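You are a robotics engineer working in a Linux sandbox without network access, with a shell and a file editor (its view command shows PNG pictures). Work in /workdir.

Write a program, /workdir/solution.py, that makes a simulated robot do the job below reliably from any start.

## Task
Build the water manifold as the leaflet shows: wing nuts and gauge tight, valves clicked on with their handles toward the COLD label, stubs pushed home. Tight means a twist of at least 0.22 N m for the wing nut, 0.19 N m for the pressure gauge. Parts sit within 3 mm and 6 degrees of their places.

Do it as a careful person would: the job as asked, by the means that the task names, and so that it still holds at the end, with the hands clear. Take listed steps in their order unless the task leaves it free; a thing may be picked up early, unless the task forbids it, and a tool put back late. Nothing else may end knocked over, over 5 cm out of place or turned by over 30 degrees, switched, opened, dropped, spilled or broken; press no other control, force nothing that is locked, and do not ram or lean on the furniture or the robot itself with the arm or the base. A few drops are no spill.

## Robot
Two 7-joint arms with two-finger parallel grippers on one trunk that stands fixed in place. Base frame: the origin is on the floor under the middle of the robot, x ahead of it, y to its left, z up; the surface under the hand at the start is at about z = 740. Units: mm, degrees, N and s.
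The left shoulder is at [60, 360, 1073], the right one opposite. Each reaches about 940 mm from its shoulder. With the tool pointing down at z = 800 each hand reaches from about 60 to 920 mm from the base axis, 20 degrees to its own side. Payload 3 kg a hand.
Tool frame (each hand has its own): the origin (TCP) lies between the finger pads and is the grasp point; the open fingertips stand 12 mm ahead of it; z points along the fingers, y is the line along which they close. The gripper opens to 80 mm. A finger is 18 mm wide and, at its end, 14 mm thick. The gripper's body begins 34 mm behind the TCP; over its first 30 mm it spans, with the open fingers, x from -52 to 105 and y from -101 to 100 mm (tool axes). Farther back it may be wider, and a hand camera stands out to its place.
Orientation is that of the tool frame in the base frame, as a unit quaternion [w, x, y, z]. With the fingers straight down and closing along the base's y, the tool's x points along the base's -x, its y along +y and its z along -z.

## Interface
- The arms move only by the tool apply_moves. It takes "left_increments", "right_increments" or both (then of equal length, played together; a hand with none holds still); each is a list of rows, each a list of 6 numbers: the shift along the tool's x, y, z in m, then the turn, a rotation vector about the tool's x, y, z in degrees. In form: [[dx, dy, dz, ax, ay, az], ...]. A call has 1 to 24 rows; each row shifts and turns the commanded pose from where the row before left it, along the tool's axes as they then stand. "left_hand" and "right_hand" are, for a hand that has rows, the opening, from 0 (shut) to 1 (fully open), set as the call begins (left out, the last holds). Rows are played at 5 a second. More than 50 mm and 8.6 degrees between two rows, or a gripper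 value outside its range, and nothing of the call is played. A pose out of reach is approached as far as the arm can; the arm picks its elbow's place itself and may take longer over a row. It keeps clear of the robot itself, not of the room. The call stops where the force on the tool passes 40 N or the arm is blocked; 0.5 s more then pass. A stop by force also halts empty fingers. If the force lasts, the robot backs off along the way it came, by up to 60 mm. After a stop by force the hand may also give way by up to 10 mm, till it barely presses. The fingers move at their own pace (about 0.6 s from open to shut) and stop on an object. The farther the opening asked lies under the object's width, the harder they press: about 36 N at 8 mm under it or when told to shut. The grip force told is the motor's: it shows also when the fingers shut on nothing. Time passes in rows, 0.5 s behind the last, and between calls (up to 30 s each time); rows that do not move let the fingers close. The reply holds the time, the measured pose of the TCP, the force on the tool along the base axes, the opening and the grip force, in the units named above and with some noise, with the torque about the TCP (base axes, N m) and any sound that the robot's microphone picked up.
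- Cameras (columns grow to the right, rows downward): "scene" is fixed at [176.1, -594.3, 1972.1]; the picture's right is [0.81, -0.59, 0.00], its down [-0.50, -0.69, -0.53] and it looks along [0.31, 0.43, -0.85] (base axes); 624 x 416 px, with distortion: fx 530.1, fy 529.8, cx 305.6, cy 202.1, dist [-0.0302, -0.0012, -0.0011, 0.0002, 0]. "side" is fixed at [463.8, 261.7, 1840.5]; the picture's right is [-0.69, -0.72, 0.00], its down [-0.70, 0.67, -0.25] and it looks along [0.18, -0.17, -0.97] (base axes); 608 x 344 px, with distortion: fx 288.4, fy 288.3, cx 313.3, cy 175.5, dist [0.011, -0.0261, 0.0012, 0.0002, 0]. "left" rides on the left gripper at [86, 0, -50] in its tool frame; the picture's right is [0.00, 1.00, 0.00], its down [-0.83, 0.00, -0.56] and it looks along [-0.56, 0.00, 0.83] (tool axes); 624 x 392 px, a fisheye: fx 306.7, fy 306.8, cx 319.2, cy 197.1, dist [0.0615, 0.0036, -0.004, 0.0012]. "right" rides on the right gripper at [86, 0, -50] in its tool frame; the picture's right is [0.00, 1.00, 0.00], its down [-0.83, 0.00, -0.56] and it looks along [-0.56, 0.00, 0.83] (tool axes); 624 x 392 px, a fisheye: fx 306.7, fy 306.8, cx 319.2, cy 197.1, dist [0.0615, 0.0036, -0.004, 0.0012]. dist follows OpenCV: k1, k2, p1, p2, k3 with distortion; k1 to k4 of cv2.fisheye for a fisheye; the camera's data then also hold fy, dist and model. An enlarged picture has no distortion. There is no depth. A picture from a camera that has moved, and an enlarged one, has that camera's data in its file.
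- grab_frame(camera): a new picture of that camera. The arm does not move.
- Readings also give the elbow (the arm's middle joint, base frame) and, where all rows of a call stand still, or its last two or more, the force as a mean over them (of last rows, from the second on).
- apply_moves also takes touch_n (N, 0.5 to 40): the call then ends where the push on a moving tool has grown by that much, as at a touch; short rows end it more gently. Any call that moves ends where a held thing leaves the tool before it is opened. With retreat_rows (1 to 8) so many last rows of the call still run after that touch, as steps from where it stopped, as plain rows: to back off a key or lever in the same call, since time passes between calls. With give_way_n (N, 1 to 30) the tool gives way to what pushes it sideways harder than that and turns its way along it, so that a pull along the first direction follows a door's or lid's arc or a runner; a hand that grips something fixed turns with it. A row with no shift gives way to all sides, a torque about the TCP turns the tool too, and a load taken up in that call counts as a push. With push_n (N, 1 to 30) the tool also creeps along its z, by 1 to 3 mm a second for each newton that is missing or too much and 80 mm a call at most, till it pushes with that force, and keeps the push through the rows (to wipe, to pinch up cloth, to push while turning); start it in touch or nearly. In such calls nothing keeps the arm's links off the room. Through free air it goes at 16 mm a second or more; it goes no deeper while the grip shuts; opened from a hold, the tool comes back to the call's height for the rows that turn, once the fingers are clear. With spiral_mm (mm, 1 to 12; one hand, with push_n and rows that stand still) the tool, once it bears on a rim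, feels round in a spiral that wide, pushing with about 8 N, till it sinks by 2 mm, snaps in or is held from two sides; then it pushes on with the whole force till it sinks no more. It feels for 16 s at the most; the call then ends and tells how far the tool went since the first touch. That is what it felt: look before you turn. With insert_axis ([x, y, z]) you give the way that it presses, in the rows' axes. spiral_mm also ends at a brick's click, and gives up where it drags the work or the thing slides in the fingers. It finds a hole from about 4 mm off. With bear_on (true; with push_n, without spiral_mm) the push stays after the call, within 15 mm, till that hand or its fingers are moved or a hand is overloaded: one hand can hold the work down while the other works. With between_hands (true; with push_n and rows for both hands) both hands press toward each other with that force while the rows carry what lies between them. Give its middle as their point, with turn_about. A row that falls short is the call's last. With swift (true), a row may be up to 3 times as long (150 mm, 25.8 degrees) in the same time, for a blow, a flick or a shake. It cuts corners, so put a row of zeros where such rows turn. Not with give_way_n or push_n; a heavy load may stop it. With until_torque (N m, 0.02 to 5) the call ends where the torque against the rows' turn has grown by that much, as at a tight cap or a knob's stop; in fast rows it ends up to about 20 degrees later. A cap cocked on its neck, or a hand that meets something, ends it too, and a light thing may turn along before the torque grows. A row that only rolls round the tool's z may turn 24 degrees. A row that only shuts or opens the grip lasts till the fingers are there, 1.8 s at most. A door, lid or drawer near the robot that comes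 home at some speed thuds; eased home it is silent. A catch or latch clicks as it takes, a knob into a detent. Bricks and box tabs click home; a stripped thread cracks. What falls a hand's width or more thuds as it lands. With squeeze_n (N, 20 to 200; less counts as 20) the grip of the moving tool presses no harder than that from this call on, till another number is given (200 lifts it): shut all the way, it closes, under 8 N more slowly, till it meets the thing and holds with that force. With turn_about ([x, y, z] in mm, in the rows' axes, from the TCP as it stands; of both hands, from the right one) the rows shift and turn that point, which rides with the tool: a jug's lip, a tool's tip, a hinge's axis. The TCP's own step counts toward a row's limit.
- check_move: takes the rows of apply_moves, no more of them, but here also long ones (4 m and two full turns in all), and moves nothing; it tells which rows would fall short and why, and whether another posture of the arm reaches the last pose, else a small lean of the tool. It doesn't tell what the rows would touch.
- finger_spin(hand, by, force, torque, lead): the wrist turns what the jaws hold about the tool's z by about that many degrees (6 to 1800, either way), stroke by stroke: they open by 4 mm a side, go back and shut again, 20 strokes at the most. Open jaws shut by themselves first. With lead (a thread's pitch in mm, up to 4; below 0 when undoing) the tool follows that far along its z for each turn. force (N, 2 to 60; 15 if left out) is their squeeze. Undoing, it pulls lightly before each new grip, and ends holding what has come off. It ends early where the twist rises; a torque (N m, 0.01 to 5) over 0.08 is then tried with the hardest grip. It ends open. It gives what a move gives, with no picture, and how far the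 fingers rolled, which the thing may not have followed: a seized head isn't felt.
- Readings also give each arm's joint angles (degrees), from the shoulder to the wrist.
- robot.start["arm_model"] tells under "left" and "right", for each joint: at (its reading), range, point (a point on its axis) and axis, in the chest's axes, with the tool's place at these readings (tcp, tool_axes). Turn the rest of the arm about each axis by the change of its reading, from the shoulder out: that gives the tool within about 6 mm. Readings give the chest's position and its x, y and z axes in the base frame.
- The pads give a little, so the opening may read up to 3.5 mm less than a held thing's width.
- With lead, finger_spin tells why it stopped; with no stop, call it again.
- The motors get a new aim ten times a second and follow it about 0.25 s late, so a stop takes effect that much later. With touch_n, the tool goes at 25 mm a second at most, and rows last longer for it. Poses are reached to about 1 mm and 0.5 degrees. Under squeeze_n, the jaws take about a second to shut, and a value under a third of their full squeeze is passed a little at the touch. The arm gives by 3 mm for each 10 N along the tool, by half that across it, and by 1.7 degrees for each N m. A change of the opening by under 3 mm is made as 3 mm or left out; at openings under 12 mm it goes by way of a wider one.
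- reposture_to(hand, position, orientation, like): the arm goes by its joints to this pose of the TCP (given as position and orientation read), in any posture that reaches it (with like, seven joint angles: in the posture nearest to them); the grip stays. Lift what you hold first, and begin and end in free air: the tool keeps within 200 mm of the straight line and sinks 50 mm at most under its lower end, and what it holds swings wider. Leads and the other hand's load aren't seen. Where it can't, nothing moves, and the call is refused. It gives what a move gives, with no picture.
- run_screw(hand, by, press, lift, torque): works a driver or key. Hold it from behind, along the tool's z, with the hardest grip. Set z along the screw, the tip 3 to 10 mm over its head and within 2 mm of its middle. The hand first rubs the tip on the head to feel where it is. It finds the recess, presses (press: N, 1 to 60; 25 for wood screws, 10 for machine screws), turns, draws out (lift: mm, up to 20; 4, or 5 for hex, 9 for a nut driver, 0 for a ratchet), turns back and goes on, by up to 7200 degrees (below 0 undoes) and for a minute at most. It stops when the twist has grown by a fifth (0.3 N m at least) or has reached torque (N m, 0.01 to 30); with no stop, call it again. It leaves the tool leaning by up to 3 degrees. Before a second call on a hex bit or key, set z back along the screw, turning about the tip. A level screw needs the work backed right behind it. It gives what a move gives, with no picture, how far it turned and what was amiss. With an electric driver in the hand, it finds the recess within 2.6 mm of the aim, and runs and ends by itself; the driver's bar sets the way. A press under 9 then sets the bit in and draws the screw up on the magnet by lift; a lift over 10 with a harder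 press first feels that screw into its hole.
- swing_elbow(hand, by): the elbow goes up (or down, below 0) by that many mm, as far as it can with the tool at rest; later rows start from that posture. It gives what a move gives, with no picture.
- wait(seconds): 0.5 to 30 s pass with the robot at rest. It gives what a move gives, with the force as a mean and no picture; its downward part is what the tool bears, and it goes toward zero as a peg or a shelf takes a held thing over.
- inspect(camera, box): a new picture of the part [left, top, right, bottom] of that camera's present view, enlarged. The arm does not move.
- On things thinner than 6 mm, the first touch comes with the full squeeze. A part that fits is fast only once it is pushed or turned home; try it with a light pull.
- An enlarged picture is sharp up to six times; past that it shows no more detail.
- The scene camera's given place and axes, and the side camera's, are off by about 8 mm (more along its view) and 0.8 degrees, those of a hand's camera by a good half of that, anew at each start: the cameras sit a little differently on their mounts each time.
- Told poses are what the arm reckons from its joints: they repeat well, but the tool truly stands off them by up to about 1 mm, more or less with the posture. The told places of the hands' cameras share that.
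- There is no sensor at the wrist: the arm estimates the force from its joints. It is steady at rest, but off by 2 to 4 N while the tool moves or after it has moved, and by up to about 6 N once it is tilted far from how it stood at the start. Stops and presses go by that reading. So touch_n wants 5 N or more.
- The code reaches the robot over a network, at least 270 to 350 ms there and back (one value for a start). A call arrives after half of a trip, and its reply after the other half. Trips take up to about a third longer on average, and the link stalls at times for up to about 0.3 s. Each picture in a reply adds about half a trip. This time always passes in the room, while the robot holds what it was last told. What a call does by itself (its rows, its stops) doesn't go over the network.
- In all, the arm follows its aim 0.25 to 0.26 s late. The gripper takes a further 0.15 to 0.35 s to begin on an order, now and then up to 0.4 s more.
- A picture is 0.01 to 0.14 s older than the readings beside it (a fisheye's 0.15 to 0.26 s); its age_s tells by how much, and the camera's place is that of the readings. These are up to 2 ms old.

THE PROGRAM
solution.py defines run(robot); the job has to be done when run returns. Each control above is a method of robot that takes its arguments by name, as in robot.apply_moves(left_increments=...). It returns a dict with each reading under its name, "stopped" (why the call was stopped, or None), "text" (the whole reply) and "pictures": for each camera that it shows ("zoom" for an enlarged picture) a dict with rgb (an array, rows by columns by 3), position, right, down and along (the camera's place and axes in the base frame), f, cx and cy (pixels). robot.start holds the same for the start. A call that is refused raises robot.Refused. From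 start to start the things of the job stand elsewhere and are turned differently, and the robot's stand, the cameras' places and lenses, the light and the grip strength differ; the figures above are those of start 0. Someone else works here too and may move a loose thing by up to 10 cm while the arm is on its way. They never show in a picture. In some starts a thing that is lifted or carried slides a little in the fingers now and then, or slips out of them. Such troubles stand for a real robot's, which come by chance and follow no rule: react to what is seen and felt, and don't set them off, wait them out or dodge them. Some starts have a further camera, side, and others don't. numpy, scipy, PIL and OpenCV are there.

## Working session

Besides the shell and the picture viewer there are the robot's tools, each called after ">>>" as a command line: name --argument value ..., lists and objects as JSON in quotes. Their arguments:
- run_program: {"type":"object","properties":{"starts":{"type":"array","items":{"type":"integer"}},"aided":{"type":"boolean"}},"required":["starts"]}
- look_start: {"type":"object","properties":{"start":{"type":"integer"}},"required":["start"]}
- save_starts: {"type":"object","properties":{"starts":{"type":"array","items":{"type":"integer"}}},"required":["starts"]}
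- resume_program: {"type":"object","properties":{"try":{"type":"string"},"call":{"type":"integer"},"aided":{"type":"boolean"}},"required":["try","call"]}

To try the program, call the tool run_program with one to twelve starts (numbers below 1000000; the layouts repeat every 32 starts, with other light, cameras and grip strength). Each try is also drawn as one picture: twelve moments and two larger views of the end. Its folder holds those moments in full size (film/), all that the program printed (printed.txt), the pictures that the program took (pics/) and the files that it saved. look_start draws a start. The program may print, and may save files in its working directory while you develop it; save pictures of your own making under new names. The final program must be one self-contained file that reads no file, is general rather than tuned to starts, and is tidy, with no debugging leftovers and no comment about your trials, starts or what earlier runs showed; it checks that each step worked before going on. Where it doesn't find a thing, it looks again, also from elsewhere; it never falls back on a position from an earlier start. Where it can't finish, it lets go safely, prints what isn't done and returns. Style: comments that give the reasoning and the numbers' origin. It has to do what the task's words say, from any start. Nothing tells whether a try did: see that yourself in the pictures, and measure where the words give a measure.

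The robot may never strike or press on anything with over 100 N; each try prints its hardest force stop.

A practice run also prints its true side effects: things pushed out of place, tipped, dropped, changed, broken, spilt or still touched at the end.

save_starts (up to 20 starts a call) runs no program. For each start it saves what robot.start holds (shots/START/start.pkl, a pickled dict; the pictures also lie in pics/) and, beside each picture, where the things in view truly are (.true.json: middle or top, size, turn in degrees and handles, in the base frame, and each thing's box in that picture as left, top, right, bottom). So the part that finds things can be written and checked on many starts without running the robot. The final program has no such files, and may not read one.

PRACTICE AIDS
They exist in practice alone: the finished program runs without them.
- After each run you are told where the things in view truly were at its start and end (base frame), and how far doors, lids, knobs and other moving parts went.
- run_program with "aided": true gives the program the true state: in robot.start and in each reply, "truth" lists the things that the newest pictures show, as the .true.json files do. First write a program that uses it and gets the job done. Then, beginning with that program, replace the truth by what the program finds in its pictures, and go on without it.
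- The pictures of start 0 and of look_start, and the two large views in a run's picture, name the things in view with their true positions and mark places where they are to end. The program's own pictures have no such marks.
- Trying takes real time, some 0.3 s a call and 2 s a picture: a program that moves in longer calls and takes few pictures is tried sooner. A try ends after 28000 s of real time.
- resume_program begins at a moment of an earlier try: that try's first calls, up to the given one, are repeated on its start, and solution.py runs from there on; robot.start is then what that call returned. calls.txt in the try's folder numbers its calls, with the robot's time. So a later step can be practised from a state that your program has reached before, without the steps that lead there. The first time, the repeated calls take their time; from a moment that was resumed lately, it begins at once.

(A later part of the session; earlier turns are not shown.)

```bash
cd /workdir; cat src/i_plan.py
```

```text
# ---------------------------------------------------------------------------------------------
# Room to move. The hand comes to everything from straight above, so a map of heights is enough.
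# ---------------------------------------------------------------------------------------------

def lattice(corners, spacing):
    """Points on the faces of a box."""
    low, high = corners.min(0), corners.max(0)
    axes = [np.linspace(a, b, int(np.ceil((b - a) / spacing)) + 1) for a, b in zip(low, high)]
    points = np.array(list(itertools.product(*axes)))
    return points[((points == low) | (points == high)).any(1)]


def finger_points(opening):
    return np.vstack([lattice(corners, 5 if corners[:, 2].max() > 0 else 10)
                      for corners in finger_corners(opening)])


# The gripper's body, its plug, its camera with the stalk, and the last link, as the pictures show them.
BODY = np.vstack([lattice(box(20, 102, (-64, -34)), 20), lattice(box(31, 102, (-100, -64)), 36),
                  lattice(box((-52, -30), 16, (-83, -48)), 20), lattice(box((80, 106), 14, (-78, -49)), 15),
                  lattice(box((30, 80), 10, (-100, -70)), 25), lathe((46, -112), (46, -150), sides=12)])


class Relief:
    """The height of things over the bench on a 2 mm grid."""
    STEP, LOW, SIZE = 2, np.array([150, -850]), np.array([600, 850])

    def __init__(self, things, under=None):
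        heights = np.full(self.SIZE, TABLE, np.float32) if under is None else under.grown[0].copy()
        for thing in things:
            for hull in thing.shape.hulls:
                self._raise(heights, hull, thing.T)
        self.grown = {0: heights}

    def _raise(self, heights, hull, T):
        corners = apply(T, hull.points)
        (i, j), (k, m) = self.cells(corners.min(0)), self.cells(corners.max(0)) + 1
        x, y = np.meshgrid(np.arange(i, k), np.arange(j, m), indexing='ij')
        planes = np.unique(hull.equations.round(4), axis=0) @ inv(T)
        # Along each vertical, the piece lies under all its upper faces and over all its lower ones.
        room = -(np.stack([x, y], -1) * self.STEP + self.LOW) @ planes[:, :2].T - planes[:, 3] + 0.3
        bound = room / np.where(np.abs(planes[:, 2]) < 1e-4, 1e-4, planes[:, 2])
        upper = planes[:, 2] > -1e-4
        top, bottom = bound[..., upper].min(-1), bound[..., ~upper].max(-1)
        heights[i:k, j:m] = np.maximum(heights[i:k, j:m], np.where(top >= bottom, top, 0))

    def cells(self, points):
        return np.clip((points[..., :2] - self.LOW) / self.STEP, 0, self.SIZE - 1).round().astype(int)

    def height(self, points, margin):
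        """The greatest height within margin mm of the points."""
        if margin not in self.grown:
            shape = cv2.MORPH_ELLIPSE if margin < 20 else cv2.MORPH_RECT
            disc = cv2.getStructuringElement(shape, (2 * margin // self.STEP + 1,) * 2)
            self.grown[margin] = cv2.dilate(self.grown[0], disc)
        cells = self.cells(points)
        return self.grown[margin][cells[..., 0], cells[..., 1]]

    def above(self, points, margin):
        """By how much the lowest of each set of points clears it."""
        return (points[..., 2] - self.height(points, margin)).min(-1)


# ---------------------------------------------------------------------------------------------
# Choosing how to hold a thing, and where to take it
# ---------------------------------------------------------------------------------------------

PLAY = 10       # the fingers open this much wider than what they take


class Holds:
    """Ways to hold one thing: the tool's poses in the thing's frame, the widths and the costs."""

    def __init__(self, tools, widths, costs):
        self.tools, self.widths, self.costs = tools, widths, costs

    def __getitem__(self, index):
        return Holds(self.tools[index], self.widths[index], self.costs[index])

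    def __len__(self):
        return len(self.costs)

    def charged(self, costs):
        """With these costs added, the cheapest first, and without the impossible ones."""
        costs = self.costs + costs
        order = np.argsort(costs, kind='stable')[:np.isfinite(costs).sum()]
        return Holds(self.tools, self.widths, costs)[order]


def finger_room(tools, widths, relief, margin=2):
    room = np.zeros(len(tools))
    for width in set(widths):
        room[widths == width] = relief.above(apply(tools[widths == width], finger_points(width + PLAY)), margin)
    return room


def crowding(tools, widths, relief):
    """The cost of poses for the lack of room about them; endless where the hand would touch."""
    fingers, body = finger_room(tools, widths, relief), relief.above(apply(tools, BODY), 12)
    return np.where((fingers > 0.9) & (body > 6), ramp(body, 25, 6), np.inf)


def holds_on(thing, relief, around):
    """The holds that a thing offers where it lies. The relief has the thing in it, around has not."""
    tools, widths, costs = [], [], []
    for pinch in thing.kind.pinches:
        frame = thing.T @ pinch.frame
        if pinch.sides is ROUND and abs(frame[2, 2]) < 0.97:
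            frame = frame @ turn('z', heading(frame[2, :3]))        # so that one way to close is level
        frames = frame @ turn('z', pinch.sides)
        poses = (frames[np.abs(frames[:, 2, 1]) < 0.5, None] @ turn('y', range(0, 360, 5))).reshape(-1, 4, 4)
        poses = poses[lean_of(poses) < 58]
        tools.append(poses)
        widths += [pinch.width] * len(poses)
        costs += [pinch.cost] * len(poses)
    tools, widths = np.vstack(tools), np.array(widths)
    # To clear what lies below, the hand may stay higher as long as the pads still cover the pinch.
    lift = np.maximum(2 - finger_room(tools, widths, relief), 0)
    covered = (lift * np.abs(tools[:, 2, 0]) < 6.5) & (lift * -tools[:, 2, 2] < 9)
    tools, widths, costs = (shift(z=lift) @ tools)[covered], widths[covered], (costs + lift / 6)[covered]
    near_others = finger_room(tools, widths, around, 6) < 0
    return Holds(inv(thing.T) @ tools, widths, costs).charged(
        crowding(tools, widths, relief) + near_others + (lean_of(tools) / 40) ** 2 + 8 * np.abs(tools[:, 2, 1]))


class Move:
    """One arm takes a thing with one hold to the pose end, in its seat or else on the bench."""

    def __init__(self, arm, thing, hold, width, end, seat, cost):
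        self.arm, self.thing, self.hold, self.width = arm, thing, hold, width
        self.end, self.seat, self.cost = end, seat, cost


class Planner:
    """Plans for one thing, with all else staying as it is."""

    def __init__(self, scene, arms, thing, seat=None):
        self.scene, self.arms, self.thing, self.seat = scene, arms, thing, seat
        self.around = Relief(scene.without(thing))
        self.goal = scene.board.T @ seat.place if seat else thing.T

    def plan(self, stops):
        """The first move of a way into the seat on which the thing is set down so many times."""
        return self._first_move(self.thing, stops)

    def aside(self, hold, width):
        """A pose on the bench for the thing as it is held."""
        holds = Holds(hold[None], np.array([width]), np.zeros(1))
        moves = (move for rest in self.thing.kind.rests for move in self.onto_bench(self.thing, holds, rest))
        return next((move.end for move in moves), None)

    def _first_move(self, thing, stops):
        holds = holds_on(thing, Relief([thing], self.around), self.around)
        if not stops:
            return next(self.into_seat(thing, holds), None)
        for rest in thing.kind.rests:
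            for move in itertools.islice(self.onto_bench(thing, holds, rest), 5):
                sequel = self._first_move(Thing(thing.kind, move.end), stops - 1)
                if sequel:
                    move.cost += sequel.cost
                    return move

    def into_seat(self, thing, holds):
        tools = self.goal @ holds.tools
        holds = holds.charged(np.where(lean_of(tools) < self.seat.lean, (lean_of(tools) / 30) ** 2, np.inf))
        # A push may make the pads slip, so the fingers want some room below.
        low = shift(z=-self.seat.slip) @ self.goal
        holds = holds.charged(crowding(low @ holds.tools, holds.widths, Relief([Thing(thing.kind, self.goal)])))
        ends = self.goal @ turn('z', self.seat.turns)

        def cost(ends, tools, widths):
            # The camera has to see the place where the part goes in.
            mouth = apply(self.goal, [0, 0, self.seat.depth + 4])
            eyes = apply(shift(z=self.seat.depth + 10) @ tools, CAMERA[:3, 3])
            sight = mouth + np.linspace(0.25, 1, 20)[:, None] * (eyes[:, None] - mouth)
            return (crowding(shift(z=-self.seat.slip) @ tools, widths, self.around)
                    + (finger_room(tools, widths, self.around, 6) < 0) + 2 * (self.around.above(sight, 6) < 0))
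        return self.moves(thing, holds, ends, cost, self.seat)

    def onto_bench(self, thing, holds, rest):
        rest = shift(z=TABLE) @ rest
        tools = rest @ holds.tools
        holds = holds.charged(np.where(lean_of(tools) < 58, (lean_of(tools) / 40) ** 2, np.inf))
        holds = holds.charged(crowding(rest @ holds.tools, holds.widths, Relief([Thing(thing.kind, rest)])))
        ends = (self.spots(thing)[:, None] @ turn('z', range(0, 360, 20)) @ rest).reshape(-1, 4, 4)
        ends = ends[self.around.height(apply(ends, thing.shape.skin[:80]), 30).max(1) <= TABLE]

        def cost(ends, tools, widths):
            travel = norm(ends[:, :2, 3] - self.goal[:2, 3]) + 0.7 * norm(ends[:, :2, 3] - thing.middle[:2])
            # The fingers keep well clear, as it is not known yet how they will come the next time.
            return (crowding(tools, widths, self.around) + travel / 400
                    + (self.around.height(ends[:, :3, 3], 60) > TABLE))
        return self.moves(thing, holds, ends, cost, None)

    def spots(self, thing):
        """Bare places on the bench that lie on the way, well apart from each other."""
        points = np.array(list(itertools.product(range(380, 800, 15), range(-600, 601, 15), [0])), float)
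        points = points[self.scene.bench(*points.T[:2], 80) & (self.around.height(points, 50) <= TABLE)]
        way = norm((points - self.goal[:3, 3])[:, :2]) + 0.7 * norm((points - thing.middle)[:, :2])
        spots = []
        while len(spots) < 10 and np.isfinite(way).any():
            spots.append(points[way.argmin()])
            way[norm(points - spots[-1]) < 70] = np.inf
        return pose(p=np.reshape(spots, (-1, 3)))

    def moves(self, thing, holds, ends, cost_at, seat):
        """Moves to any of the ends, the best first. Reach is slow to work out, so that is done
        in batches and only as far as needed."""
        options = []
        for arm in self.arms:
            picks = thing.T @ holds.tools
            own = holds.charged(np.where(arm.chain.spans(picks), 0, np.inf))[:300]
            if len(own) and len(ends):
                picks = thing.T @ own.tools
                own = own.charged(arm.chain.strain(picks, self.around) + arm.way(arm.aim, picks))
                own = own[:max(12, 2000 // len(ends))]
                k, e = (index.ravel() for index in np.indices((len(own), len(ends))))
                tools = ends[e] @ own.tools[k]
                costs = own.costs[k] + arm.way(thing.T @ own.tools[k], tools)
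                costs[~arm.chain.spans(tools)] = np.inf
                order = np.argsort(costs)[:np.isfinite(costs).sum()]
                k, e, tools = k[order], e[order], tools[order]
                costs = costs[order] + cost_at(ends[e], tools, own.widths[k])
                order = np.argsort(costs)[:min(300, np.isfinite(costs).sum())]
                if len(order):
                    costs = costs[order] + arm.chain.strain(tools[order], self.around)
                    options += [Move(arm, thing, own.tools[k[i]], own.widths[k[i]], ends[e[i]], seat, cost)
                                for i, cost in zip(order, costs) if np.isfinite(cost)]
        options.sort(key=lambda move: move.cost)
        while options:
            best = options[0]
            yield best
            options = [move for move in options if norm(offset(move.end, best.end) / np.repeat([150, 1], 3)) > 1]
```

```bash
cd /workdir; cat src/j_job.py
```

```text
# ---------------------------------------------------------------------------------------------
# The leaflet
# ---------------------------------------------------------------------------------------------

class Thread:
    """pitch, and travel from the first turn to the seat, in mm; torque: what counts as tight.
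    The fingers hold width mm at a height, asking for the opening grip, and go back at clear."""

    def __init__(self, pitch, travel, torque, height, width, grip, clear):
        self.pitch, self.travel, self.torque = pitch, travel, torque
        self.height, self.width, self.grip, self.clear = height, width, grip, clear


# The nut is held by its hub, with the wings between the pads, so that it cannot slip far. The gauge
# seats hard, so it is held lightly: the pads slip before its thread can suffer.
NUT_THREAD = Thread(pitch=1.25, travel=8.5, torque=0.22, height=16.5, width=17.8, grip=0, clear=56)
GAUGE_THREAD = Thread(pitch=1.4, travel=5.8, torque=0.19, height=43, width=50, grip=46.5, clear=60)


class Seat:
    """The place on the board for one thing, which sinks in by depth mm after it meets the rim.
    lean: how far the hand may lean there; turns: how the thing may be turned in it;
    on: the seat of the part that it sits on; push: whether it has to be pushed home."""

    def __init__(self, name, kind, at, depth, lean, turns=(0,), on=None, thread=None, push=False):
        self.name, self.kind, self.place, self.depth, self.lean = name, kind, shift(*at), depth, lean
        self.turns, self.on, self.thread, self.push = turns, on, thread, push
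        self.slip = 4 if push else 0
        self.thing, self.fast = None, not (thread or push)

    @property
    def done(self):
        return bool(self.thing and self.fast)

    def nearest(self, board, T):
        """The pose in this seat that is most like T."""
        spin = heading((inv(board.T @ self.place) @ T)[:3, 0])
        if self.turns is not ROUND:
            spin = min(self.turns, key=lambda allowed: abs(wrap(allowed - spin)))
        return board.T @ self.place @ turn('z', spin)

    def admits(self, board, T):
        """Whether a thing at T sits here, by the task's 3 mm and 6 degrees."""
        miss = offset(self.nearest(board, T), T)
        if self.thread:
            miss[2] -= np.clip(miss[2], -self.thread.travel, 0)
        return norm(miss[:3]) < 3 and np.degrees(norm(miss[3:])) < 6


def leaflet():
    """The steps in their order, each a list of seats."""
    lanes, names = {BLUE: -LANE, RED: LANE}, {BLUE: 'cold', RED: 'hot'}
    ends = {-STUD: 'closed', STUD: 'inlet'}
    port_top = CRADLE_FLOOR + PORT_TOP
    manifolds = {colour: Seat(f'{names[colour]} manifold', MANIFOLD[colour], (0, y, CRADLE_FLOOR), 12, 35)
                 for colour, y in lanes.items()}
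    straps = [Seat(f'strap at the {end} end', STRAP, (x, 0, STUD_TOP - 30), 19, 35, (0, 180))
              for x, end in ends.items()]
    nuts = [Seat(f'wing nut at the {end} end', NUT, (x, 0, STUD_TOP - 5.5), 5.5, 46, ROUND, thread=NUT_THREAD)
            for x, end in ends.items()]
    gauge = Seat('gauge', GAUGE, (GAUGE_PORT, -LANE, port_top - 7.7), 7.7, 46, ROUND, manifolds[BLUE], GAUGE_THREAD)
    valves, stubs = [], []
    for colour, y in lanes.items():
        for number, x in enumerate(PORTS[colour], 1):
            valves.append(Seat(f'{names[colour]} valve {number}', VALVE[colour], (x, y, port_top - 14), 14, 20,
                               on=manifolds[colour], push=True))
            stubs.append(Seat(f'{names[colour]} stub {number}', STUB[colour], (x, y, port_top + 22), 20, 50,
                              ROUND, on=valves[-1], push=True))
    return [list(manifolds.values()), straps, nuts, [gauge], valves, stubs]


# ---------------------------------------------------------------------------------------------
# The work
# ---------------------------------------------------------------------------------------------

# Places on its own half of the bench that a hand's camera looks at, and the hand's yaw and tilt.
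SURVEY = [(500, 480, 0, 30), (640, 330, 70, 8), (780, 170, 0, 14), (520, 130, -80, 14), (740, 450, -170, 16)]

# Like LOOSE and FLAT: for a thing in the fingers, in its seat, and just seen.
HELD = np.array([3, 3, 3, 0.1, 0.1, 0.1])
SEATED = np.array([0.7, 0.7, 3, 0.03, 0.03, 0.15])
STILL = np.array([1, 1, 0.4, 0.004, 0.004, 0.01])


class Setback(Exception):
    """Something went otherwise than planned."""


class Job:
    SETBACKS = 6        # in one step, before it is given up

    def __init__(self, robot):
        self.arms = [Arm(robot, 'left'), Arm(robot, 'right')]
        self.scene, self.steps, self.surveys = Scene(), leaflet(), 0

    def run(self):
        try:
            for seats in self.steps:
                self.do(seats)
        except Setback:
            print('Not done:', ', '.join(seat.name for seats in self.steps for seat in seats if not seat.done))
        for arm in self.arms:
            with contextlib.suppress(Setback):
                self.free_hand(arm)
                self.travel(arm, arm.park)

    def do(self, seats):
        """One step of the leaflet. After a setback the hands are freed and all is looked at again."""
        for setbacks in range(self.SETBACKS + 1):
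            try:
                if setbacks or not self.surveys:
                    for arm in self.arms:
                        self.free_hand(arm)
                    self.survey()
                # A part may be set down twice on its way, and then has to be made fast.
                for _ in range(4 * len(seats) + 1):
                    if not self.advance(seats):
                        return
                raise Setback('the step does not come to an end')
            except Setback as setback:
                print('Setback:', setback)
        raise Setback('too many setbacks')

    def advance(self, seats):
        """Does the next thing that the seats need; False if they need nothing more."""
        if not self.scene.of(BOARD):
            raise Setback('the board is not found')
        for seat, thing in itertools.product(seats, self.scene.loose()):
            if not seat.thing and thing.kind is seat.kind and seat.admits(self.scene.board, thing.T):
                self.note_seated(seat, thing)
        for seat in seats:
            if seat.thing and not seat.fast:
                self.tighten(seat) if seat.thread else self.press(seat)
                return True
        empty = [seat for seat in seats if not seat.thing]
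        if empty:
            move = self.pick(*self.choose(empty))
            self.insert(move) if move.seat else self.set_down(move)
        return bool(empty)

    def choose(self, seats):
        """A planner and its move for one of the seats, setting the part down as seldom as can be."""
        planners = [Planner(self.scene, self.arms, thing, seat)
                    for seat in seats for thing in self.scene.loose() if thing.kind is seat.kind]
        for stops, planner in itertools.product(range(3), planners):
            move = planner.plan(stops)
            if move:
                return planner, move
        raise Setback(f'{"no way to bring" if planners else "no part found for"} the {seats[0].name}')

    # Looking

    def survey(self):
        """Looks the bench over with both hands, each time from other places, and once more if a
        part is missing."""
        for _ in range(2):
            dx, dy, share = [(0, 0, 1), (-20, -60, 0.75), (20, 50, 0.55)][self.surveys % 3]
            views = []
            for arm in self.arms:
                own = []
                for x, y, yaw, tilt in SURVEY:
                    side = arm.chain.side
                    camera = (shift(x + dx, (y + dy) * side, TABLE) @ turn('z', share * yaw * side)
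                              @ turn('y', tilt) @ DOWN @ pose(CAMERA[:3, :3]) @ shift(z=-435))
                    self.travel(arm, camera @ inv(CAMERA), opening=80)
                    own.append(arm.picture())
                if not self.surveys:
                    sight_fingers(own)
                views += own
            self.scene.update(views) if self.surveys else self.scene.begin(views)
            self.surveys += 1
            if not any(kind.pinches or kind is BOARD for kind in self.scene.missing()):
                return

    def see_board(self, view, give):
        if not self.scene.follow_board([view], give):
            raise Setback('the board is not where it was')

    def see_load(self, arm, view):
        """Measures how the thing sits in the fingers. It can slide there, and turn about the line
        along which they close."""
        thing, others = arm.load, self.scene.without(arm.load)
        score, found = refined(thing.copy(view.tool @ inv(arm.hold), HELD), [view], others, (6, 3))
        if score < GOOD:
            starts = [view.tool @ turn('y', swing) @ inv(arm.hold) for swing in (0, 20, -20)]
            score, found = best_of([(score + 0.05, found)] + [
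                refined(thing.copy(T, LOOSE), [view], others, (10, 5)) for T in starts])
        if score < POOR:
            raise Setback(f'the {thing.kind.name} is not seen in the fingers')
        thing.put(found.T)
        arm.hold = inv(thing.T) @ view.tool

    def see_seated(self, arm, seat, thing):
        """Checks that the thing sits in its seat; if not, it counts as loose."""
        board = self.scene.board
        if seat.thing:
            board.riders.remove(thing)
            seat.thing = None
        within = inv(board.T) @ thing.T
        view = arm.picture(thing.middle, thing.shape.radius + 45)
        self.see_board(view, FLAT)
        score, found = refined(thing.copy(board.T @ within, SEATED), [view], self.scene.without(thing), (5, 2))
        thing.put(found.T)
        if score < POOR or not seat.admits(board, thing.T):
            raise Setback(f'the {seat.name} does not sit right')
        self.note_seated(seat, thing)

    def note_seated(self, seat, thing):
        T = seat.nearest(self.scene.board, thing.T)
        if seat.thread:
            T = shift(z=np.clip(thing.T[2, 3] - T[2, 3], -seat.thread.travel, 0)) @ T
        seat.thing, thing.T = thing, T
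        self.scene.board.riders.append(thing)

    # Moving

    def travel(self, arm, goal, **options):
        """Takes the tool straight up, and across to a safe height above goal. The other arm makes way."""
        for other in self.arms:
            if other is not arm and goal is not arm.park and norm((other.aim - other.park)[:2, 3]) > 20:
                self.travel(other, other.park)
        outline = np.vstack([BODY, finger_points(40)]
                            + ([apply(inv(arm.hold), arm.load.shape.skin[:200])] if arm.load else []))
        poses = arm.line(arm.aim, goal)
        points = apply(poses, outline)
        # The hand also stays over any small part that someone may have put in its way.
        floor = np.maximum(Relief(self.scene.without(arm.load)).height(points, 30) + 25, TABLE + 75)
        heights = poses[:, 2, 3] + np.maximum((floor - points[..., 2]).max(1), 0)
        poses[:, 2, 3] = np.minimum(np.maximum.accumulate(heights), np.maximum.accumulate(heights[::-1])[::-1])
        rise = [poses[0]] * 2 if poses[0, 2, 3] > arm.aim[2, 3] + 3 else []
        if not arm.move(*rise, *poses[1:], poses[-1], **options):
            raise Setback(f'the {arm.name} hand was stopped on its way')

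    def pick(self, planner, move):
        """Takes hold of the thing. The plan is made anew from a close picture."""
        thing = move.thing
        for _ in range(3):
            arm, planned = move.arm, thing.T @ move.hold
            self.travel(arm, planned, opening=80)
            view = arm.picture(thing.middle, thing.shape.radius + 30)
            score, found = settle(thing, [thing.T], [view], self.scene.without(thing))
            if score < FAIR:
                raise Setback(f'the {thing.kind.name} is not where it was')
            thing.put(found.T)
            move = next(filter(None, map(planner.plan, range(3))), None)
            if not move:
                raise Setback(f'no way to take the {thing.kind.name}')
            change = offset(planned, thing.T @ move.hold)
            if move.arm is arm and norm(change[:2]) < 15 and np.degrees(norm(change[3:])) < 25:
                break
        else:
            self.travel(move.arm, thing.T @ move.hold, opening=80)
        arm, goal = move.arm, thing.T @ move.hold
        arm.descend(goal, 5, opening=move.width + PLAY)
        if norm((arm.T - goal)[:3, 3]) > 3.5:
            raise Setback(f'the fingers met something at the {thing.kind.name}')
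        self.grip(arm, move.width, thing)
        arm.load, arm.hold = thing, inv(thing.T) @ arm.aim
        return move

    def grip(self, arm, width, thing, opening=0):
        arm.rest(opening=opening)
        if arm.opening > width + 2:
            arm.rest(2)
        # The pads give, so the opening reads up to 3.5 mm under the width.
        if not width - 4.5 < arm.opening < width + 2:
            raise Setback(f'the fingers did not get the {thing.kind.name}')

    def let_go(self, arm, opening=None):
        """Opens the fingers, and tracks the commanded pose anew now that nothing holds the hand."""
        opening = min(opening or arm.opening + PLAY, 80)
        arm.rest(opening=opening)
        if arm.opening < opening - 3:
            arm.rest(3)
        arm.load, arm.aim = None, arm.T

    def set_down(self, move):
        arm, thing = move.arm, move.thing
        self.travel(arm, move.end @ arm.hold)
        self.see_load(arm, arm.picture(apply(arm.T @ inv(arm.hold), thing.shape.middle), thing.shape.radius + 25))
        arm.descend(shift(z=-2) @ move.end @ arm.hold, 8)
        thing.put(arm.T @ inv(arm.hold))
        if thing.T[2, 3] > move.end[2, 3] + 6:
            raise Setback(f'the {thing.kind.name} met something on its way down')
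        self.let_go(arm)
        thing.put(shift(z=move.end[2, 3] - thing.T[2, 3]) @ thing.T)
        self.travel(arm, arm.aim)

    def free_hand(self, arm):
        """Leaves the hand empty and clear; what it still holds is set down on the bench."""
        thing = arm.load
        if thing:
            arm.rest(3)
        if thing and arm.opening > 3:
            self.travel(arm, arm.aim)
            thing.put(arm.aim @ inv(arm.hold))
            end = Planner(self.scene, [arm], thing).aside(arm.hold, arm.opening)
            if end is not None:
                self.travel(arm, end @ arm.hold)
            # It is not known how the thing hangs, so the hand feels for the bench.
            low = thing.kind.grounded(arm.aim @ inv(arm.hold), TABLE - 15)
            arm.descend(low @ arm.hold, 45)
            thing.put(arm.T @ inv(arm.hold))
        if arm.opening < 75:
            self.let_go(arm)
        self.travel(arm, arm.aim)

    # Fitting

    def line_up(self, arm, seat, wide):
        """The tool's pose that seats its load, from one picture of both, so that the errors of
        the camera and of the arm cancel."""
        thing, board = arm.load, self.scene.board
        thing.put(arm.T @ inv(arm.hold))
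        mouth = apply(board.T @ seat.place, [0, 0, seat.depth])
        view = arm.picture() if wide else arm.picture((mouth + thing.middle) / 2, thing.shape.radius + 30)
        self.see_load(arm, view)
        self.see_board(view, FLAT if wide else STILL)
        goal = seat.nearest(board, thing.T)
        if seat.on and not wide:
            # The part below has some play of its own.
            base, mouth = seat.on.thing, apply(goal, [0, 0, seat.depth])
            found = refined(base.copy(base.T, STILL), [view], self.scene.without(base), (2,))[1]
            goal = shift(*(apply(found.T @ inv(base.T), mouth) - mouth)[:2]) @ goal
        return goal @ arm.hold

    def insert(self, move):
        arm, seat, thing = move.arm, move.seat, move.thing
        self.travel(arm, shift(z=seat.depth) @ move.end @ arm.hold)
        for _ in range(3):
            goal = self.line_up(arm, seat, wide=True)
            if norm((goal - arm.aim)[:2, 3]) < 12 and angle(goal[:3, 2], arm.aim[:3, 2]) < 10:
                break
            self.travel(arm, shift(z=seat.depth) @ goal)
        # A push fit may hold the part up soon after it has entered; all others go right down.
        entered = seat.depth - 4 if seat.push else 2.8
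        arm.clicked = False
        for attempt in range(3):
            if not arm.descend(shift(z=seat.depth + 7) @ goal, 0):
                raise Setback(f'the {thing.kind.name} met something over its seat')
            goal = self.line_up(arm, seat, wide=False)
            arm.descend(shift(z=-3) @ goal, seat.depth + 7)
            if attempt and arm.T[2, 3] - goal[2, 3] > entered:
                arm.rest(push_n=12, spiral_mm=4, insert_axis=(-arm.aim[2, :3]).tolist())
            if arm.opening < 3:
                raise Setback(f'the {thing.kind.name} slipped out of the fingers')
            if arm.T[2, 3] - goal[2, 3] < entered:
                break
            arm.move(shift(z=seat.depth + 7 + goal[2, 3] - arm.aim[2, 3]) @ arm.aim, stride=10)
        else:
            raise Setback(f'the {seat.name} does not go in')
        if seat.push:
            self.push(arm, seat, 24)
        self.let_go(arm)
        thing.put(goal @ inv(arm.hold))
        self.travel(arm, arm.aim)
        self.see_seated(arm, seat, thing)

    def push(self, arm, seat, most):
        """Pushes down in two stages, till the part clicks. Arm and pads give about 0.7 mm a newton."""
        for force in (most / 2, most):
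            if not arm.clicked:
                arm.move(shift(z=-0.8 * force) @ arm.aim, stride=2, touch_n=force)
        seat.fast = arm.clicked

    def over_seat(self, seat, height, sweep, opening):
        """The arm, and the roll, with which an upright hand best sweeps these angles over a seat."""
        relief, options = Relief(self.scene.without(seat.thing)), []
        point = seat.thing.T[:3, 3] + height * UP
        for arm, joint in itertools.product(self.arms, (0, 15, -15, 30, -30)):
            roll = arm.chain.middle_roll(point) + joint
            tools = shift(*point) @ turn('z', roll + np.array(sweep)) @ DOWN
            costs = arm.chain.strain(tools, relief) + crowding(tools, np.full(len(tools), opening - PLAY), relief)
            options.append((costs.max() + arm.way(arm.aim, tools[0]) + abs(joint) / 30, arm, roll))
        cost, arm, roll = min(options, key=lambda option: option[0])
        if np.isinf(cost):
            raise Setback(f'no room for a hand over the {seat.name}')
        return arm, roll

    def press(self, seat):
        """Presses a part home from above with the shut fingertips, which cannot slip as a grip does."""
        thing = seat.thing
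        height = thing.shape.corners[:, 2].max() + 12
        arm, roll = self.over_seat(seat, height, [0], PLAY)
        above = lambda: shift(*thing.T[:3, 3] + height * UP) @ turn('z', roll) @ DOWN
        self.travel(arm, above(), opening=0)
        self.see_seated(arm, seat, thing)
        arm.clicked = False
        arm.descend(shift(z=-3) @ above(), 10)
        self.push(arm, seat, 30)
        self.travel(arm, arm.aim)
        self.see_seated(arm, seat, thing)
        # It has now had the hardest push that such a fit needs, and it is seen to be down.
        seat.fast = True

    def tighten(self, seat):
        """Screws the part down by half turns, clockwise from above."""
        thing, thread = seat.thing, seat.thread
        arm, middle = self.over_seat(seat, thread.height, range(-105, 106, 15), thread.clear)
        tool = lambda roll: shift(*thing.T[:3, 3] + thread.height * UP) @ turn('z', roll) @ DOWN
        # The farthest back that the hand can begin, in line with the wings.
        first = lambda: middle + 115 - (middle + 115 - heading(thing.T[:3, 0])) % (360 / len(thing.kind.twins))
        self.travel(arm, tool(first()), opening=thread.clear)
        self.see_seated(arm, seat, thing)
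        roll, floor = first(), (self.scene.board.T @ seat.place)[2, 3] - thread.travel
        self.travel(arm, tool(roll))
        if not arm.descend(tool(roll), 5):
            raise Setback(f'the fingers met something at the {seat.name}')
        for stroke in range(int(2 * thread.travel / thread.pitch) + 8):
            self.grip(arm, thread.width, thing, thread.grip)
            unloaded, held = arm.twist, None
            # The first strokes bear down a little so that the thread takes; the last ones go slowly.
            degrees = roll - (middle - 90)
            sink = thread.pitch * degrees / 360 + (stroke < 2)
            stride = 22.5 if thing.T[2, 3] - floor > 2 else 12
            if not arm.play(rolls(degrees, stride, sink), until_torque=0.37):
                # The stop lets the twist go again, and may be a false one. So it is built up anew.
                for _ in range(12):
                    if arm.twist - unloaded < 0.5:
                        arm.play(rolls(3))
                held = arm.twist
            self.let_go(arm, thread.clear)
            turned = 120 + wrap(roll - roll_of(arm.T) - 120)
            roll -= turned
            thing.put(shift(z=max(-thread.pitch * turned / 360, floor - thing.T[2, 3])) @ thing.T @ turn('z', -turned))
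            # The torque reading wanders as the arm moves, but its fall at letting go is good to 0.03 N m.
            if held is not None and held - arm.twist > thread.torque + 0.1:
                seat.fast = True
                break
            back = 180 * (roll < middle - 70)
            if not arm.play(arm.rows([tool(roll)]) + rolls(-back)):
                raise Setback(f'the fingers met something at the {seat.name}')
            roll += back
        self.travel(arm, arm.aim)
        self.see_seated(arm, seat, thing)
        if not seat.fast or thing.T[2, 3] - floor > 3:
            seat.fast = False
            raise Setback(f'the {seat.name} does not draw tight')


def run(robot):
    Job(robot).run()
```

```bash
cd /workdir; cat src/a_geo.py src/b_shape.py src/c_parts.py src/e_things.py
```

```text
import contextlib
import itertools

import cv2
import numpy as np
from scipy.spatial import ConvexHull, cKDTree
from scipy.spatial.transform import Rotation as Rot


# ---------------------------------------------------------------------------------------------
# Poses: 4 x 4 matrices in mm, singly or in stacks
# ---------------------------------------------------------------------------------------------

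def pose(R=np.eye(3), p=(0, 0, 0)):
    R, p = np.asarray(R, float), np.asarray(p, float)
    T = np.zeros(np.broadcast_shapes(R.shape[:-2], p.shape[:-1]) + (4, 4))
    T[..., :3, :3], T[..., :3, 3], T[..., 3, 3] = R, p, 1
    return T


def shift(x=0, y=0, z=0):
    return pose(p=np.stack(np.broadcast_arrays(x, y, z), -1))


def turn(axis, degrees):
    vector = np.multiply.outer(np.radians(degrees), np.eye(3)['xyz'.index(axis)])
    return pose(Rot.from_rotvec(vector).as_matrix())


def inv(T):
    R = np.swapaxes(T[..., :3, :3], -1, -2)
    return pose(R, -(R @ T[..., :3, 3:])[..., 0])


def apply(T, points):
    points = np.asarray(points, float)
    if points.ndim == 1:
        return T[..., :3, :3] @ points + T[..., :3, 3]
    return points @ np.swapaxes(T[..., :3, :3], -1, -2) + T[..., None, :3, 3]


def nudge(T, step):
    """T shifted by step[:3] and turned about its own origin by the rotation vector step[3:]."""
    step = np.asarray(step, float)
    return pose(Rot.from_rotvec(step[..., 3:]).as_matrix() @ T[..., :3, :3],
                T[..., :3, 3] + step[..., :3])


def offset(A, B):
    """The step with which nudge takes A to B."""
    R = B[..., :3, :3] @ np.swapaxes(A[..., :3, :3], -1, -2)
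    return np.concatenate([B[..., :3, 3] - A[..., :3, 3], Rot.from_matrix(R).as_rotvec()], -1)


def norm(v):
    return np.linalg.norm(v, axis=-1)


def unit(v):
    return v / np.maximum(norm(v), 1e-12)[..., None]


def angle(a, b):
    return np.degrees(np.arccos(np.clip((unit(a) * unit(b)).sum(-1), -1, 1)))


def heading(v):
    return np.degrees(np.arctan2(v[..., 1], v[..., 0]))


def wrap(degrees):
    return (degrees + 180) % 360 - 180


def ramp(value, low, high):
    return np.clip((value - low) / (high - low), 0, 1)


UP = np.array([0., 0, 1])
DOWN = turn('y', 180)       # the tool pointing down, its camera toward the robot


# ---------------------------------------------------------------------------------------------
# Shapes: every thing is a set of convex pieces, each in one colour
# ---------------------------------------------------------------------------------------------

WOOD, BRASS, RED, BLUE, BLACK, GREY, SEAM, UNSURE = range(8)


def box(x, y, z):
    """Corners of a box; a single number stands for a half width."""
    return np.array(list(itertools.product(*[(-s, s) if np.isscalar(s) else s for s in (x, y, z)])),
                    float)


def lathe(*profile, sides=32):
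    """Corners of a round or many-sided piece about z, from (radius, height) pairs."""
    a = np.arange(sides) * 2 * np.pi / sides
    return np.vstack([np.c_[r * np.cos(a), r * np.sin(a), np.full(sides, z)] for r, z in profile])


def prism(axis, span, *outline):
    """Corners of an outline drawn out along one axis."""
    return np.vstack([np.insert(np.array(outline, float), 'xyz'.index(axis), s, 1) for s in span])


class Shape:
    """Points along the edges and on the skin of a set of (corners, colour) pieces."""

    def __init__(self, pieces, spacing):
        self.pieces = pieces
        self.hulls = [ConvexHull(corners) for corners, _ in pieces]
        planes = [np.unique(hull.equations.round(6), axis=0) for hull in self.hulls]
        self.first = np.cumsum([0] + [len(p) for p in planes[:-1]])
        self.planes = np.vstack(planes)
        self.corners = np.vstack([corners for corners, _ in pieces])
        self.middle = (self.corners.min(0) + self.corners.max(0)) / 2
        self.radius = norm(self.corners - self.middle).max()
        self.spacing = spacing
        edges, skin = [], []
        for hull, (_, colour) in zip(self.hulls, pieces):
            edges += self._edges(hull, colour)
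            skin += self._skin(hull, colour)
        edges, skin = np.vstack(edges), np.vstack(skin)
        edges = edges[self.distance(edges[:, :3]) > -0.15]
        skin = skin[self.distance(skin[:, :3] + 0.05 * skin[:, 3:6]) > 0]
        self.edge, self.tangent, self.side_a, self.side_b, rest = np.split(edges, [3, 6, 9, 12], 1)
        self.length, self.edge_colour = rest[:, 0], rest[:, 1].astype(int)
        self.sharp = angle(self.side_a, self.side_b) > 25
        skin = skin[np.random.default_rng(0).permutation(len(skin))]
        self.skin, self.normal, self.colour = skin[:, :3], skin[:, 3:6], skin[:, 6].astype(int)

    def _edges(self, hull, colour):
        rows, normals = [], hull.equations[:, :3]
        for i, neighbours in enumerate(hull.neighbors):
            for k, j in enumerate(neighbours):
                if j > i and normals[i] @ normals[j] < 0.9999:
                    a, b = hull.points[np.delete(hull.simplices[i], k)]
                    n = int(np.ceil(norm(b - a) / self.spacing))
                    rest = np.r_[unit(b - a), normals[i], normals[j], norm(b - a) / n, colour]
                    along = (np.arange(n)[:, None] + 0.5) / n
                    rows.append(np.c_[a + along * (b - a), np.tile(rest, (n, 1))])
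        return rows

    def _skin(self, hull, colour):
        rng = np.random.default_rng(0)
        a, b, c = hull.points[hull.simplices].transpose(1, 0, 2)
        area = np.cumsum(norm(np.cross(b - a, c - a))) / 2
        marks = np.arange(0.5, max(1, area[-1] / self.spacing ** 2)) * self.spacing ** 2
        face = np.minimum(np.searchsorted(area, marks), len(area) - 1)
        w = rng.dirichlet([1, 1, 1], len(face))
        points = w[:, :1] * a[face] + w[:, 1:2] * b[face] + w[:, 2:] * c[face]
        return [np.c_[points, hull.equations[face, :3], np.full(len(face), colour)]]

    def distance(self, points):
        """Roughly how far points lie outside the shape; below 0 inside."""
        heights = points @ self.planes[:, :3].T + self.planes[:, 3]
        return np.maximum.reduceat(heights, self.first, 1).min(1)

    def hides(self, points, eye, swell=-0.2):
        """Which lines from the points to the eye pass through a piece."""
        heights = points @ self.planes[:, :3].T + self.planes[:, 3] - swell
        rates = (eye - points) @ self.planes[:, :3].T
        crossing = -heights / np.where(np.abs(rates) < 1e-9, 1e-9, rates)
        enter = np.maximum.reduceat(np.where(rates < 0, crossing, 0), self.first, 1)
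        leave = np.minimum.reduceat(np.where(rates >= 0, crossing, 1), self.first, 1)
        return (np.maximum(enter, 0) < np.minimum(leave, 1)).any(1)

    def outline(self, eye):
        """The edge points that face an eye, and which of them lie on a piece's rim."""
        a = ((eye - self.edge) * self.side_a).sum(1) > 0
        b = ((eye - self.edge) * self.side_b).sum(1) > 0
        facing = np.flatnonzero((a != b) | (a & b & self.sharp))
        return facing, (a != b)[facing]
# ---------------------------------------------------------------------------------------------
# The parts, as measured in close pictures (mm). Each stands upright on z = 0 of its own frame.
# ---------------------------------------------------------------------------------------------

# On the board, x points to the inlets and y to the HOT label.
LANE, STUD, CRADLE_FLOOR, STUD_TOP = 42, 122, 24, 71
BAR, PORT_TOP = 28, 42                  # a manifold's square body and the top of its ports
PORTS = {BLUE: (-75, -25, 25), RED: (-50, 50)}
GAUGE_PORT = 79


def mouth(radius, z, outward):
    """The rim of a hole, as a wafer that only lends its edge to the fit."""
    return lathe((radius, z), (radius, z + 0.25 * outward)), UNSURE


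def board_shape():
    pieces = [(box(170, 85, (0, 18)), WOOD),
              (box(24.7, (-81, -67.3), (18, 18.3)), BLUE), (box(24.7, (67.3, 81), (18, 18.3)), RED)]
    wall = prism('x', (102, 138), (14.6, 24), (14.6, 32), (17.5, 36), (21, 36), (21, 24))
    stop = prism('y', (-14, 14), (140.3, 24), (140.3, 25.7), (143, 29), (147, 29), (147, 24))
    for end in ([1, 1, 1], [-1, 1, 1]):
        pieces.append((box((102, 147), 70, (18, CRADLE_FLOOR)) * end, BLACK))
        pieces.append(((lathe((4, 24), (4, 70), (3, STUD_TOP)) + [STUD, 0, 0]) * end, UNSURE))
        pieces += [((corners + [0, y, 0]) * end, BLACK)
                   for y in (LANE, -LANE) for corners in (wall, wall * [1, -1, 1], stop)]
    return Shape(pieces, 5)


def manifold_shape(colour):
    """The inlet is at the +x end."""
    section = [(y * a, 14 + z * b) for a, b in ((14, 12.7), (12.7, 14)) for y in (1, -1) for z in (1, -1)]
    lengthwise = shift(z=14) @ turn('y', 90)
    port = lambda x, r: (lathe((r, 27), (r, PORT_TOP - 1.4), (r - 1.4, PORT_TOP)) + [x, 0, 0], BRASS)
    return Shape([(box((98.7, 140), 14.1, (0, BAR)), colour), (box((-140, -94.7), 14.1, (0, BAR)), colour),
                  (prism('x', (-94.7, 98.7), *section), GREY), (box((-94.7, 98.7), 14.1, (9, 19)), colour),
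                  (apply(lengthwise, lathe((9.5, 140), (9.5, 149.5), sides=6)), BRASS),
                  (apply(lengthwise, lathe((7.5, 149.5), (7.5, 163), (6.5, 164))), BRASS)]
                 + [port(x, 6.2) for x in PORTS[colour]] + [port(GAUGE_PORT, 6)] * (colour == BLUE), 3.5)


def strap_shape():
    """Its length lies along y; the legs are bevelled to slip over the manifolds."""
    leg = prism('x', (-12, 12), (56.7, 11), (61, 11), (61, 0), (60, 0), (56.7, 4))
    return Shape([(box(12, 61, (11, 16)), GREY), (leg, GREY), (leg * [1, -1, 1], GREY),
                  mouth(4.8, 16, 1)], 2.5)


def stub_shape(colour):
    return Shape([(lathe((6.5, 0), (7.8, 1.5), (7.8, 88.5), (6.5, 90)), colour),
                  mouth(5.5, 90, 1), mouth(5.5, 0, -1)], 2.5)


def valve_shape(colour):
    """The narrow bore is below, the wide one above, and the handle on the -y side."""
    stem = apply(shift(z=26) @ turn('x', 90), lathe((3.3, 10), (3.3, 18), sides=16))
    belly = lathe((11.5, 15), (12.4, 20), (12.7, 26), (12.4, 31), (12, 36))
    return Shape([(lathe((11.5, 0), (11.5, 15)), BRASS), (belly, BRASS), (lathe((12, 36), (12, 56)), BRASS),
                  (stem, BRASS), (box(3.8, (-23.8, -18), (12.7, 39.3)), colour),
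                  mouth(6.5, 0, -1), mouth(8.2, 56, 1)], 2)


def nut_shape():
    wing = prism('y', (-2, 2), (7.5, 2), (12, 2), (21.8, 12.5), (21.8, 22), (13, 22), (7.5, 11))
    return Shape([(lathe((8.9, 0), (8.9, 11)), GREY), (wing, GREY), (wing * [-1, 1, 1], GREY),
                  mouth(4.3, 11, 1), mouth(4.8, 0, -1)], 1.5)


def gauge_shape():
    return Shape([(lathe((10.5, 0), (10.5, 13)), BRASS), (lathe((10, 13), (10, 30)), BRASS),
                  (lathe((22, 30), (25, 33), (25, 51), (24, 52)), BLACK),
                  (lathe((23.4, 52), (23.4, 52.3)), GREY), mouth(7, 0, -1)], 2.5)


def peg_board_shape(x, y, *pegs):
    return Shape([(box(x, y, (0, 9.7)), WOOD)]
                 + [(lathe((5, 9.7), (5, 20), sides=16) + [*at, 0], WOOD) for at in pegs], 3)


def rack_shape():
    return Shape([(box(112, 25, (0, 33)), WOOD)], 4)


def leaflet_shape():
    """A tent card whose face leans back by 20 degrees."""
    return Shape([(prism('y', (-214, 214), (-100, 0), (12, 310), (-94, 0)), GREY),
                  (prism('y', (-214, 214), (-94, 0), (12, 310), (96, 0)), UNSURE)], 10)


# ---------------------------------------------------------------------------------------------
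# Kinds of things: how they can lie, and where the fingers can pinch them
# ---------------------------------------------------------------------------------------------

TABLE = 740
ROUND = range(0, 360, 15)


class Pinch:
    """A point between two faces that lie width apart along the y of frame. A round one can be
    pinched from any side about the frame's z. The cost says how little it is liked."""

    def __init__(self, frame, width, cost=0, sides=(0, 180)):
        self.frame, self.width, self.cost, self.sides = frame, width, cost, sides


class Kind:
    """rests: how it lies on a level top; leans: how else it is found, propped on something;
    lifts: how far above the bench. twins: the turns about its z after which it looks the same;
    doubles: the moves after which it nearly does."""

    def __init__(self, name, shape, count=1, rests=(np.eye(4),), pinches=(), leans=(), lifts=(0,),
                 twins=(0,), doubles=()):
        self.name, self.shape, self.count, self.pinches, self.lifts = name, shape, count, pinches, lifts
        self.twins, self.doubles = turn('z', twins), doubles
        self.round = twins is ROUND
        self.rests, self.leans = ([self.grounded(R @ shift(*-shape.middle), 0) for R in turns]
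                                  for turns in (rests, leans))

    def grounded(self, T, level):
        return shift(z=level - apply(T, self.shape.corners)[..., 2].min(-1)) @ T


def manifold_kind(name, colour):
    bar = [Pinch(shift(x, 0, 14) @ turn('x', roll), BAR, abs(x) / 40)
           for x in (0, -25, 25, -50, 50) for roll in (0, 90)]
    ports = [Pinch(shift(x, 0, 35) @ turn('z', 90), 12.4, 2 + abs(x) / 40) for x in PORTS[colour]]
    return Kind(name, manifold_shape(colour), 1, turn('x', [0, 90, -90]), bar + ports,
                doubles=[turn('z', 180)])


def valve_kind(name, colour):
    # Lying, it rolls till the handle touches, 107 degrees from the top, unless something stops it.
    lying = lambda roll, pitch=2: turn('y', pitch) @ turn('x', roll) @ turn('y', 90) @ turn('z', -90)
    body = [Pinch(shift(z=z), 24, cost, ROUND)
            for z, cost in ((3, 1), (8, 1), (28, 0.5), (48, 0), (52, 0.3), (55, 0.7))]
    ends = Pinch(shift(z=28) @ turn('x', 90), 56, 1.5)
    leans = [lying(roll) for roll in (165, 70, 10)] + [lying(roll, pitch) for roll in (120, 80) for pitch in (14, -14)]
    return Kind(name, valve_shape(colour), len(PORTS[colour]), [np.eye(4), lying(107), lying(-107)],
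                body + [ends], leans, (0, 10), doubles=[shift(z=56) @ turn('y', 180)])


def stub_kind(name, colour):
    return Kind(name, stub_shape(colour), len(PORTS[colour]), turn('y', [0, 90]),
                [Pinch(shift(z=z), 15.6, cost, ROUND) for z, cost in ((8, 0), (45, 1), (82, 0))],
                lifts=(0, 8), twins=ROUND)


BOARD = Kind('board', board_shape())
MANIFOLD = {BLUE: manifold_kind('cold manifold', BLUE), RED: manifold_kind('hot manifold', RED)}
VALVE = {BLUE: valve_kind('blue valve', BLUE), RED: valve_kind('red valve', RED)}
STUB = {BLUE: stub_kind('blue stub', BLUE), RED: stub_kind('red stub', RED)}
STRAP = Kind('strap', strap_shape(), 2, turn('y', [0, 90, 180]),
             [Pinch(shift(0, y, 13.5) @ turn('z', 90), 24, abs(y) / 40) for y in (0, -20, 20, -40, 40)],
             twins=(0, 180))
NUT = Kind('wing nut', nut_shape(), 2, turn('x', [0, 90, 180]),
           [Pinch(shift(z=8), 17.8), Pinch(shift(z=17) @ turn('z', 90), 43.6, 0.5),
            Pinch(shift(z=5.5) @ turn('x', 90), 11, 2)], twins=(0, 180))
GAUGE = Kind('gauge', gauge_shape(), 1, turn('y', [0, 180, 66, 90]),
             [Pinch(shift(z=43), 50, 0, ROUND), Pinch(shift(z=7), 21, 1, ROUND),
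              Pinch(shift(z=18), 20, 1, ROUND)], turn('y', [155, 20]), (0, 10), ROUND)
LEAFLET = Kind('leaflet', leaflet_shape())
RACK = Kind('rack', rack_shape())
PEG_BOARD = Kind('peg board', peg_board_shape(110, 50, (-80, 26), (0, 26), (80, 26), (-40, -26), (40, -26)))
STAND = Kind('gauge stand', peg_board_shape(30, 30, (0, 0)), twins=(0, 90, 180, 270))

# How far a thing may be from where it is believed to be: mm along, and radians about, the base axes.
LOOSE = np.array([10, 10, 6, 0.4, 0.4, 0.4])
FLAT = np.array([10, 10, 0.3, 0.002, 0.002, 0.3])


class Thing:
    def __init__(self, kind, T, give=LOOSE):
        self.kind, self.shape, self.T, self.give = kind, kind.shape, T, give
        self.riders = []        # the things fitted to it, which move with it

    @property
    def middle(self):
        return apply(self.T, self.shape.middle)

    def put(self, T):
        move = T @ inv(self.T)
        for rider in self.riders:
            rider.T = move @ rider.T
        self.T = T

    def budge(self, step):
        self.put(nudge(self.T @ shift(*self.shape.middle), step) @ shift(*-self.shape.middle))

    def copy(self, T, give):
        twin = Thing(self.kind, self.T, give)
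        twin.riders = [Thing(rider.kind, rider.T) for rider in self.riders]
        twin.put(T)
        return twin
```

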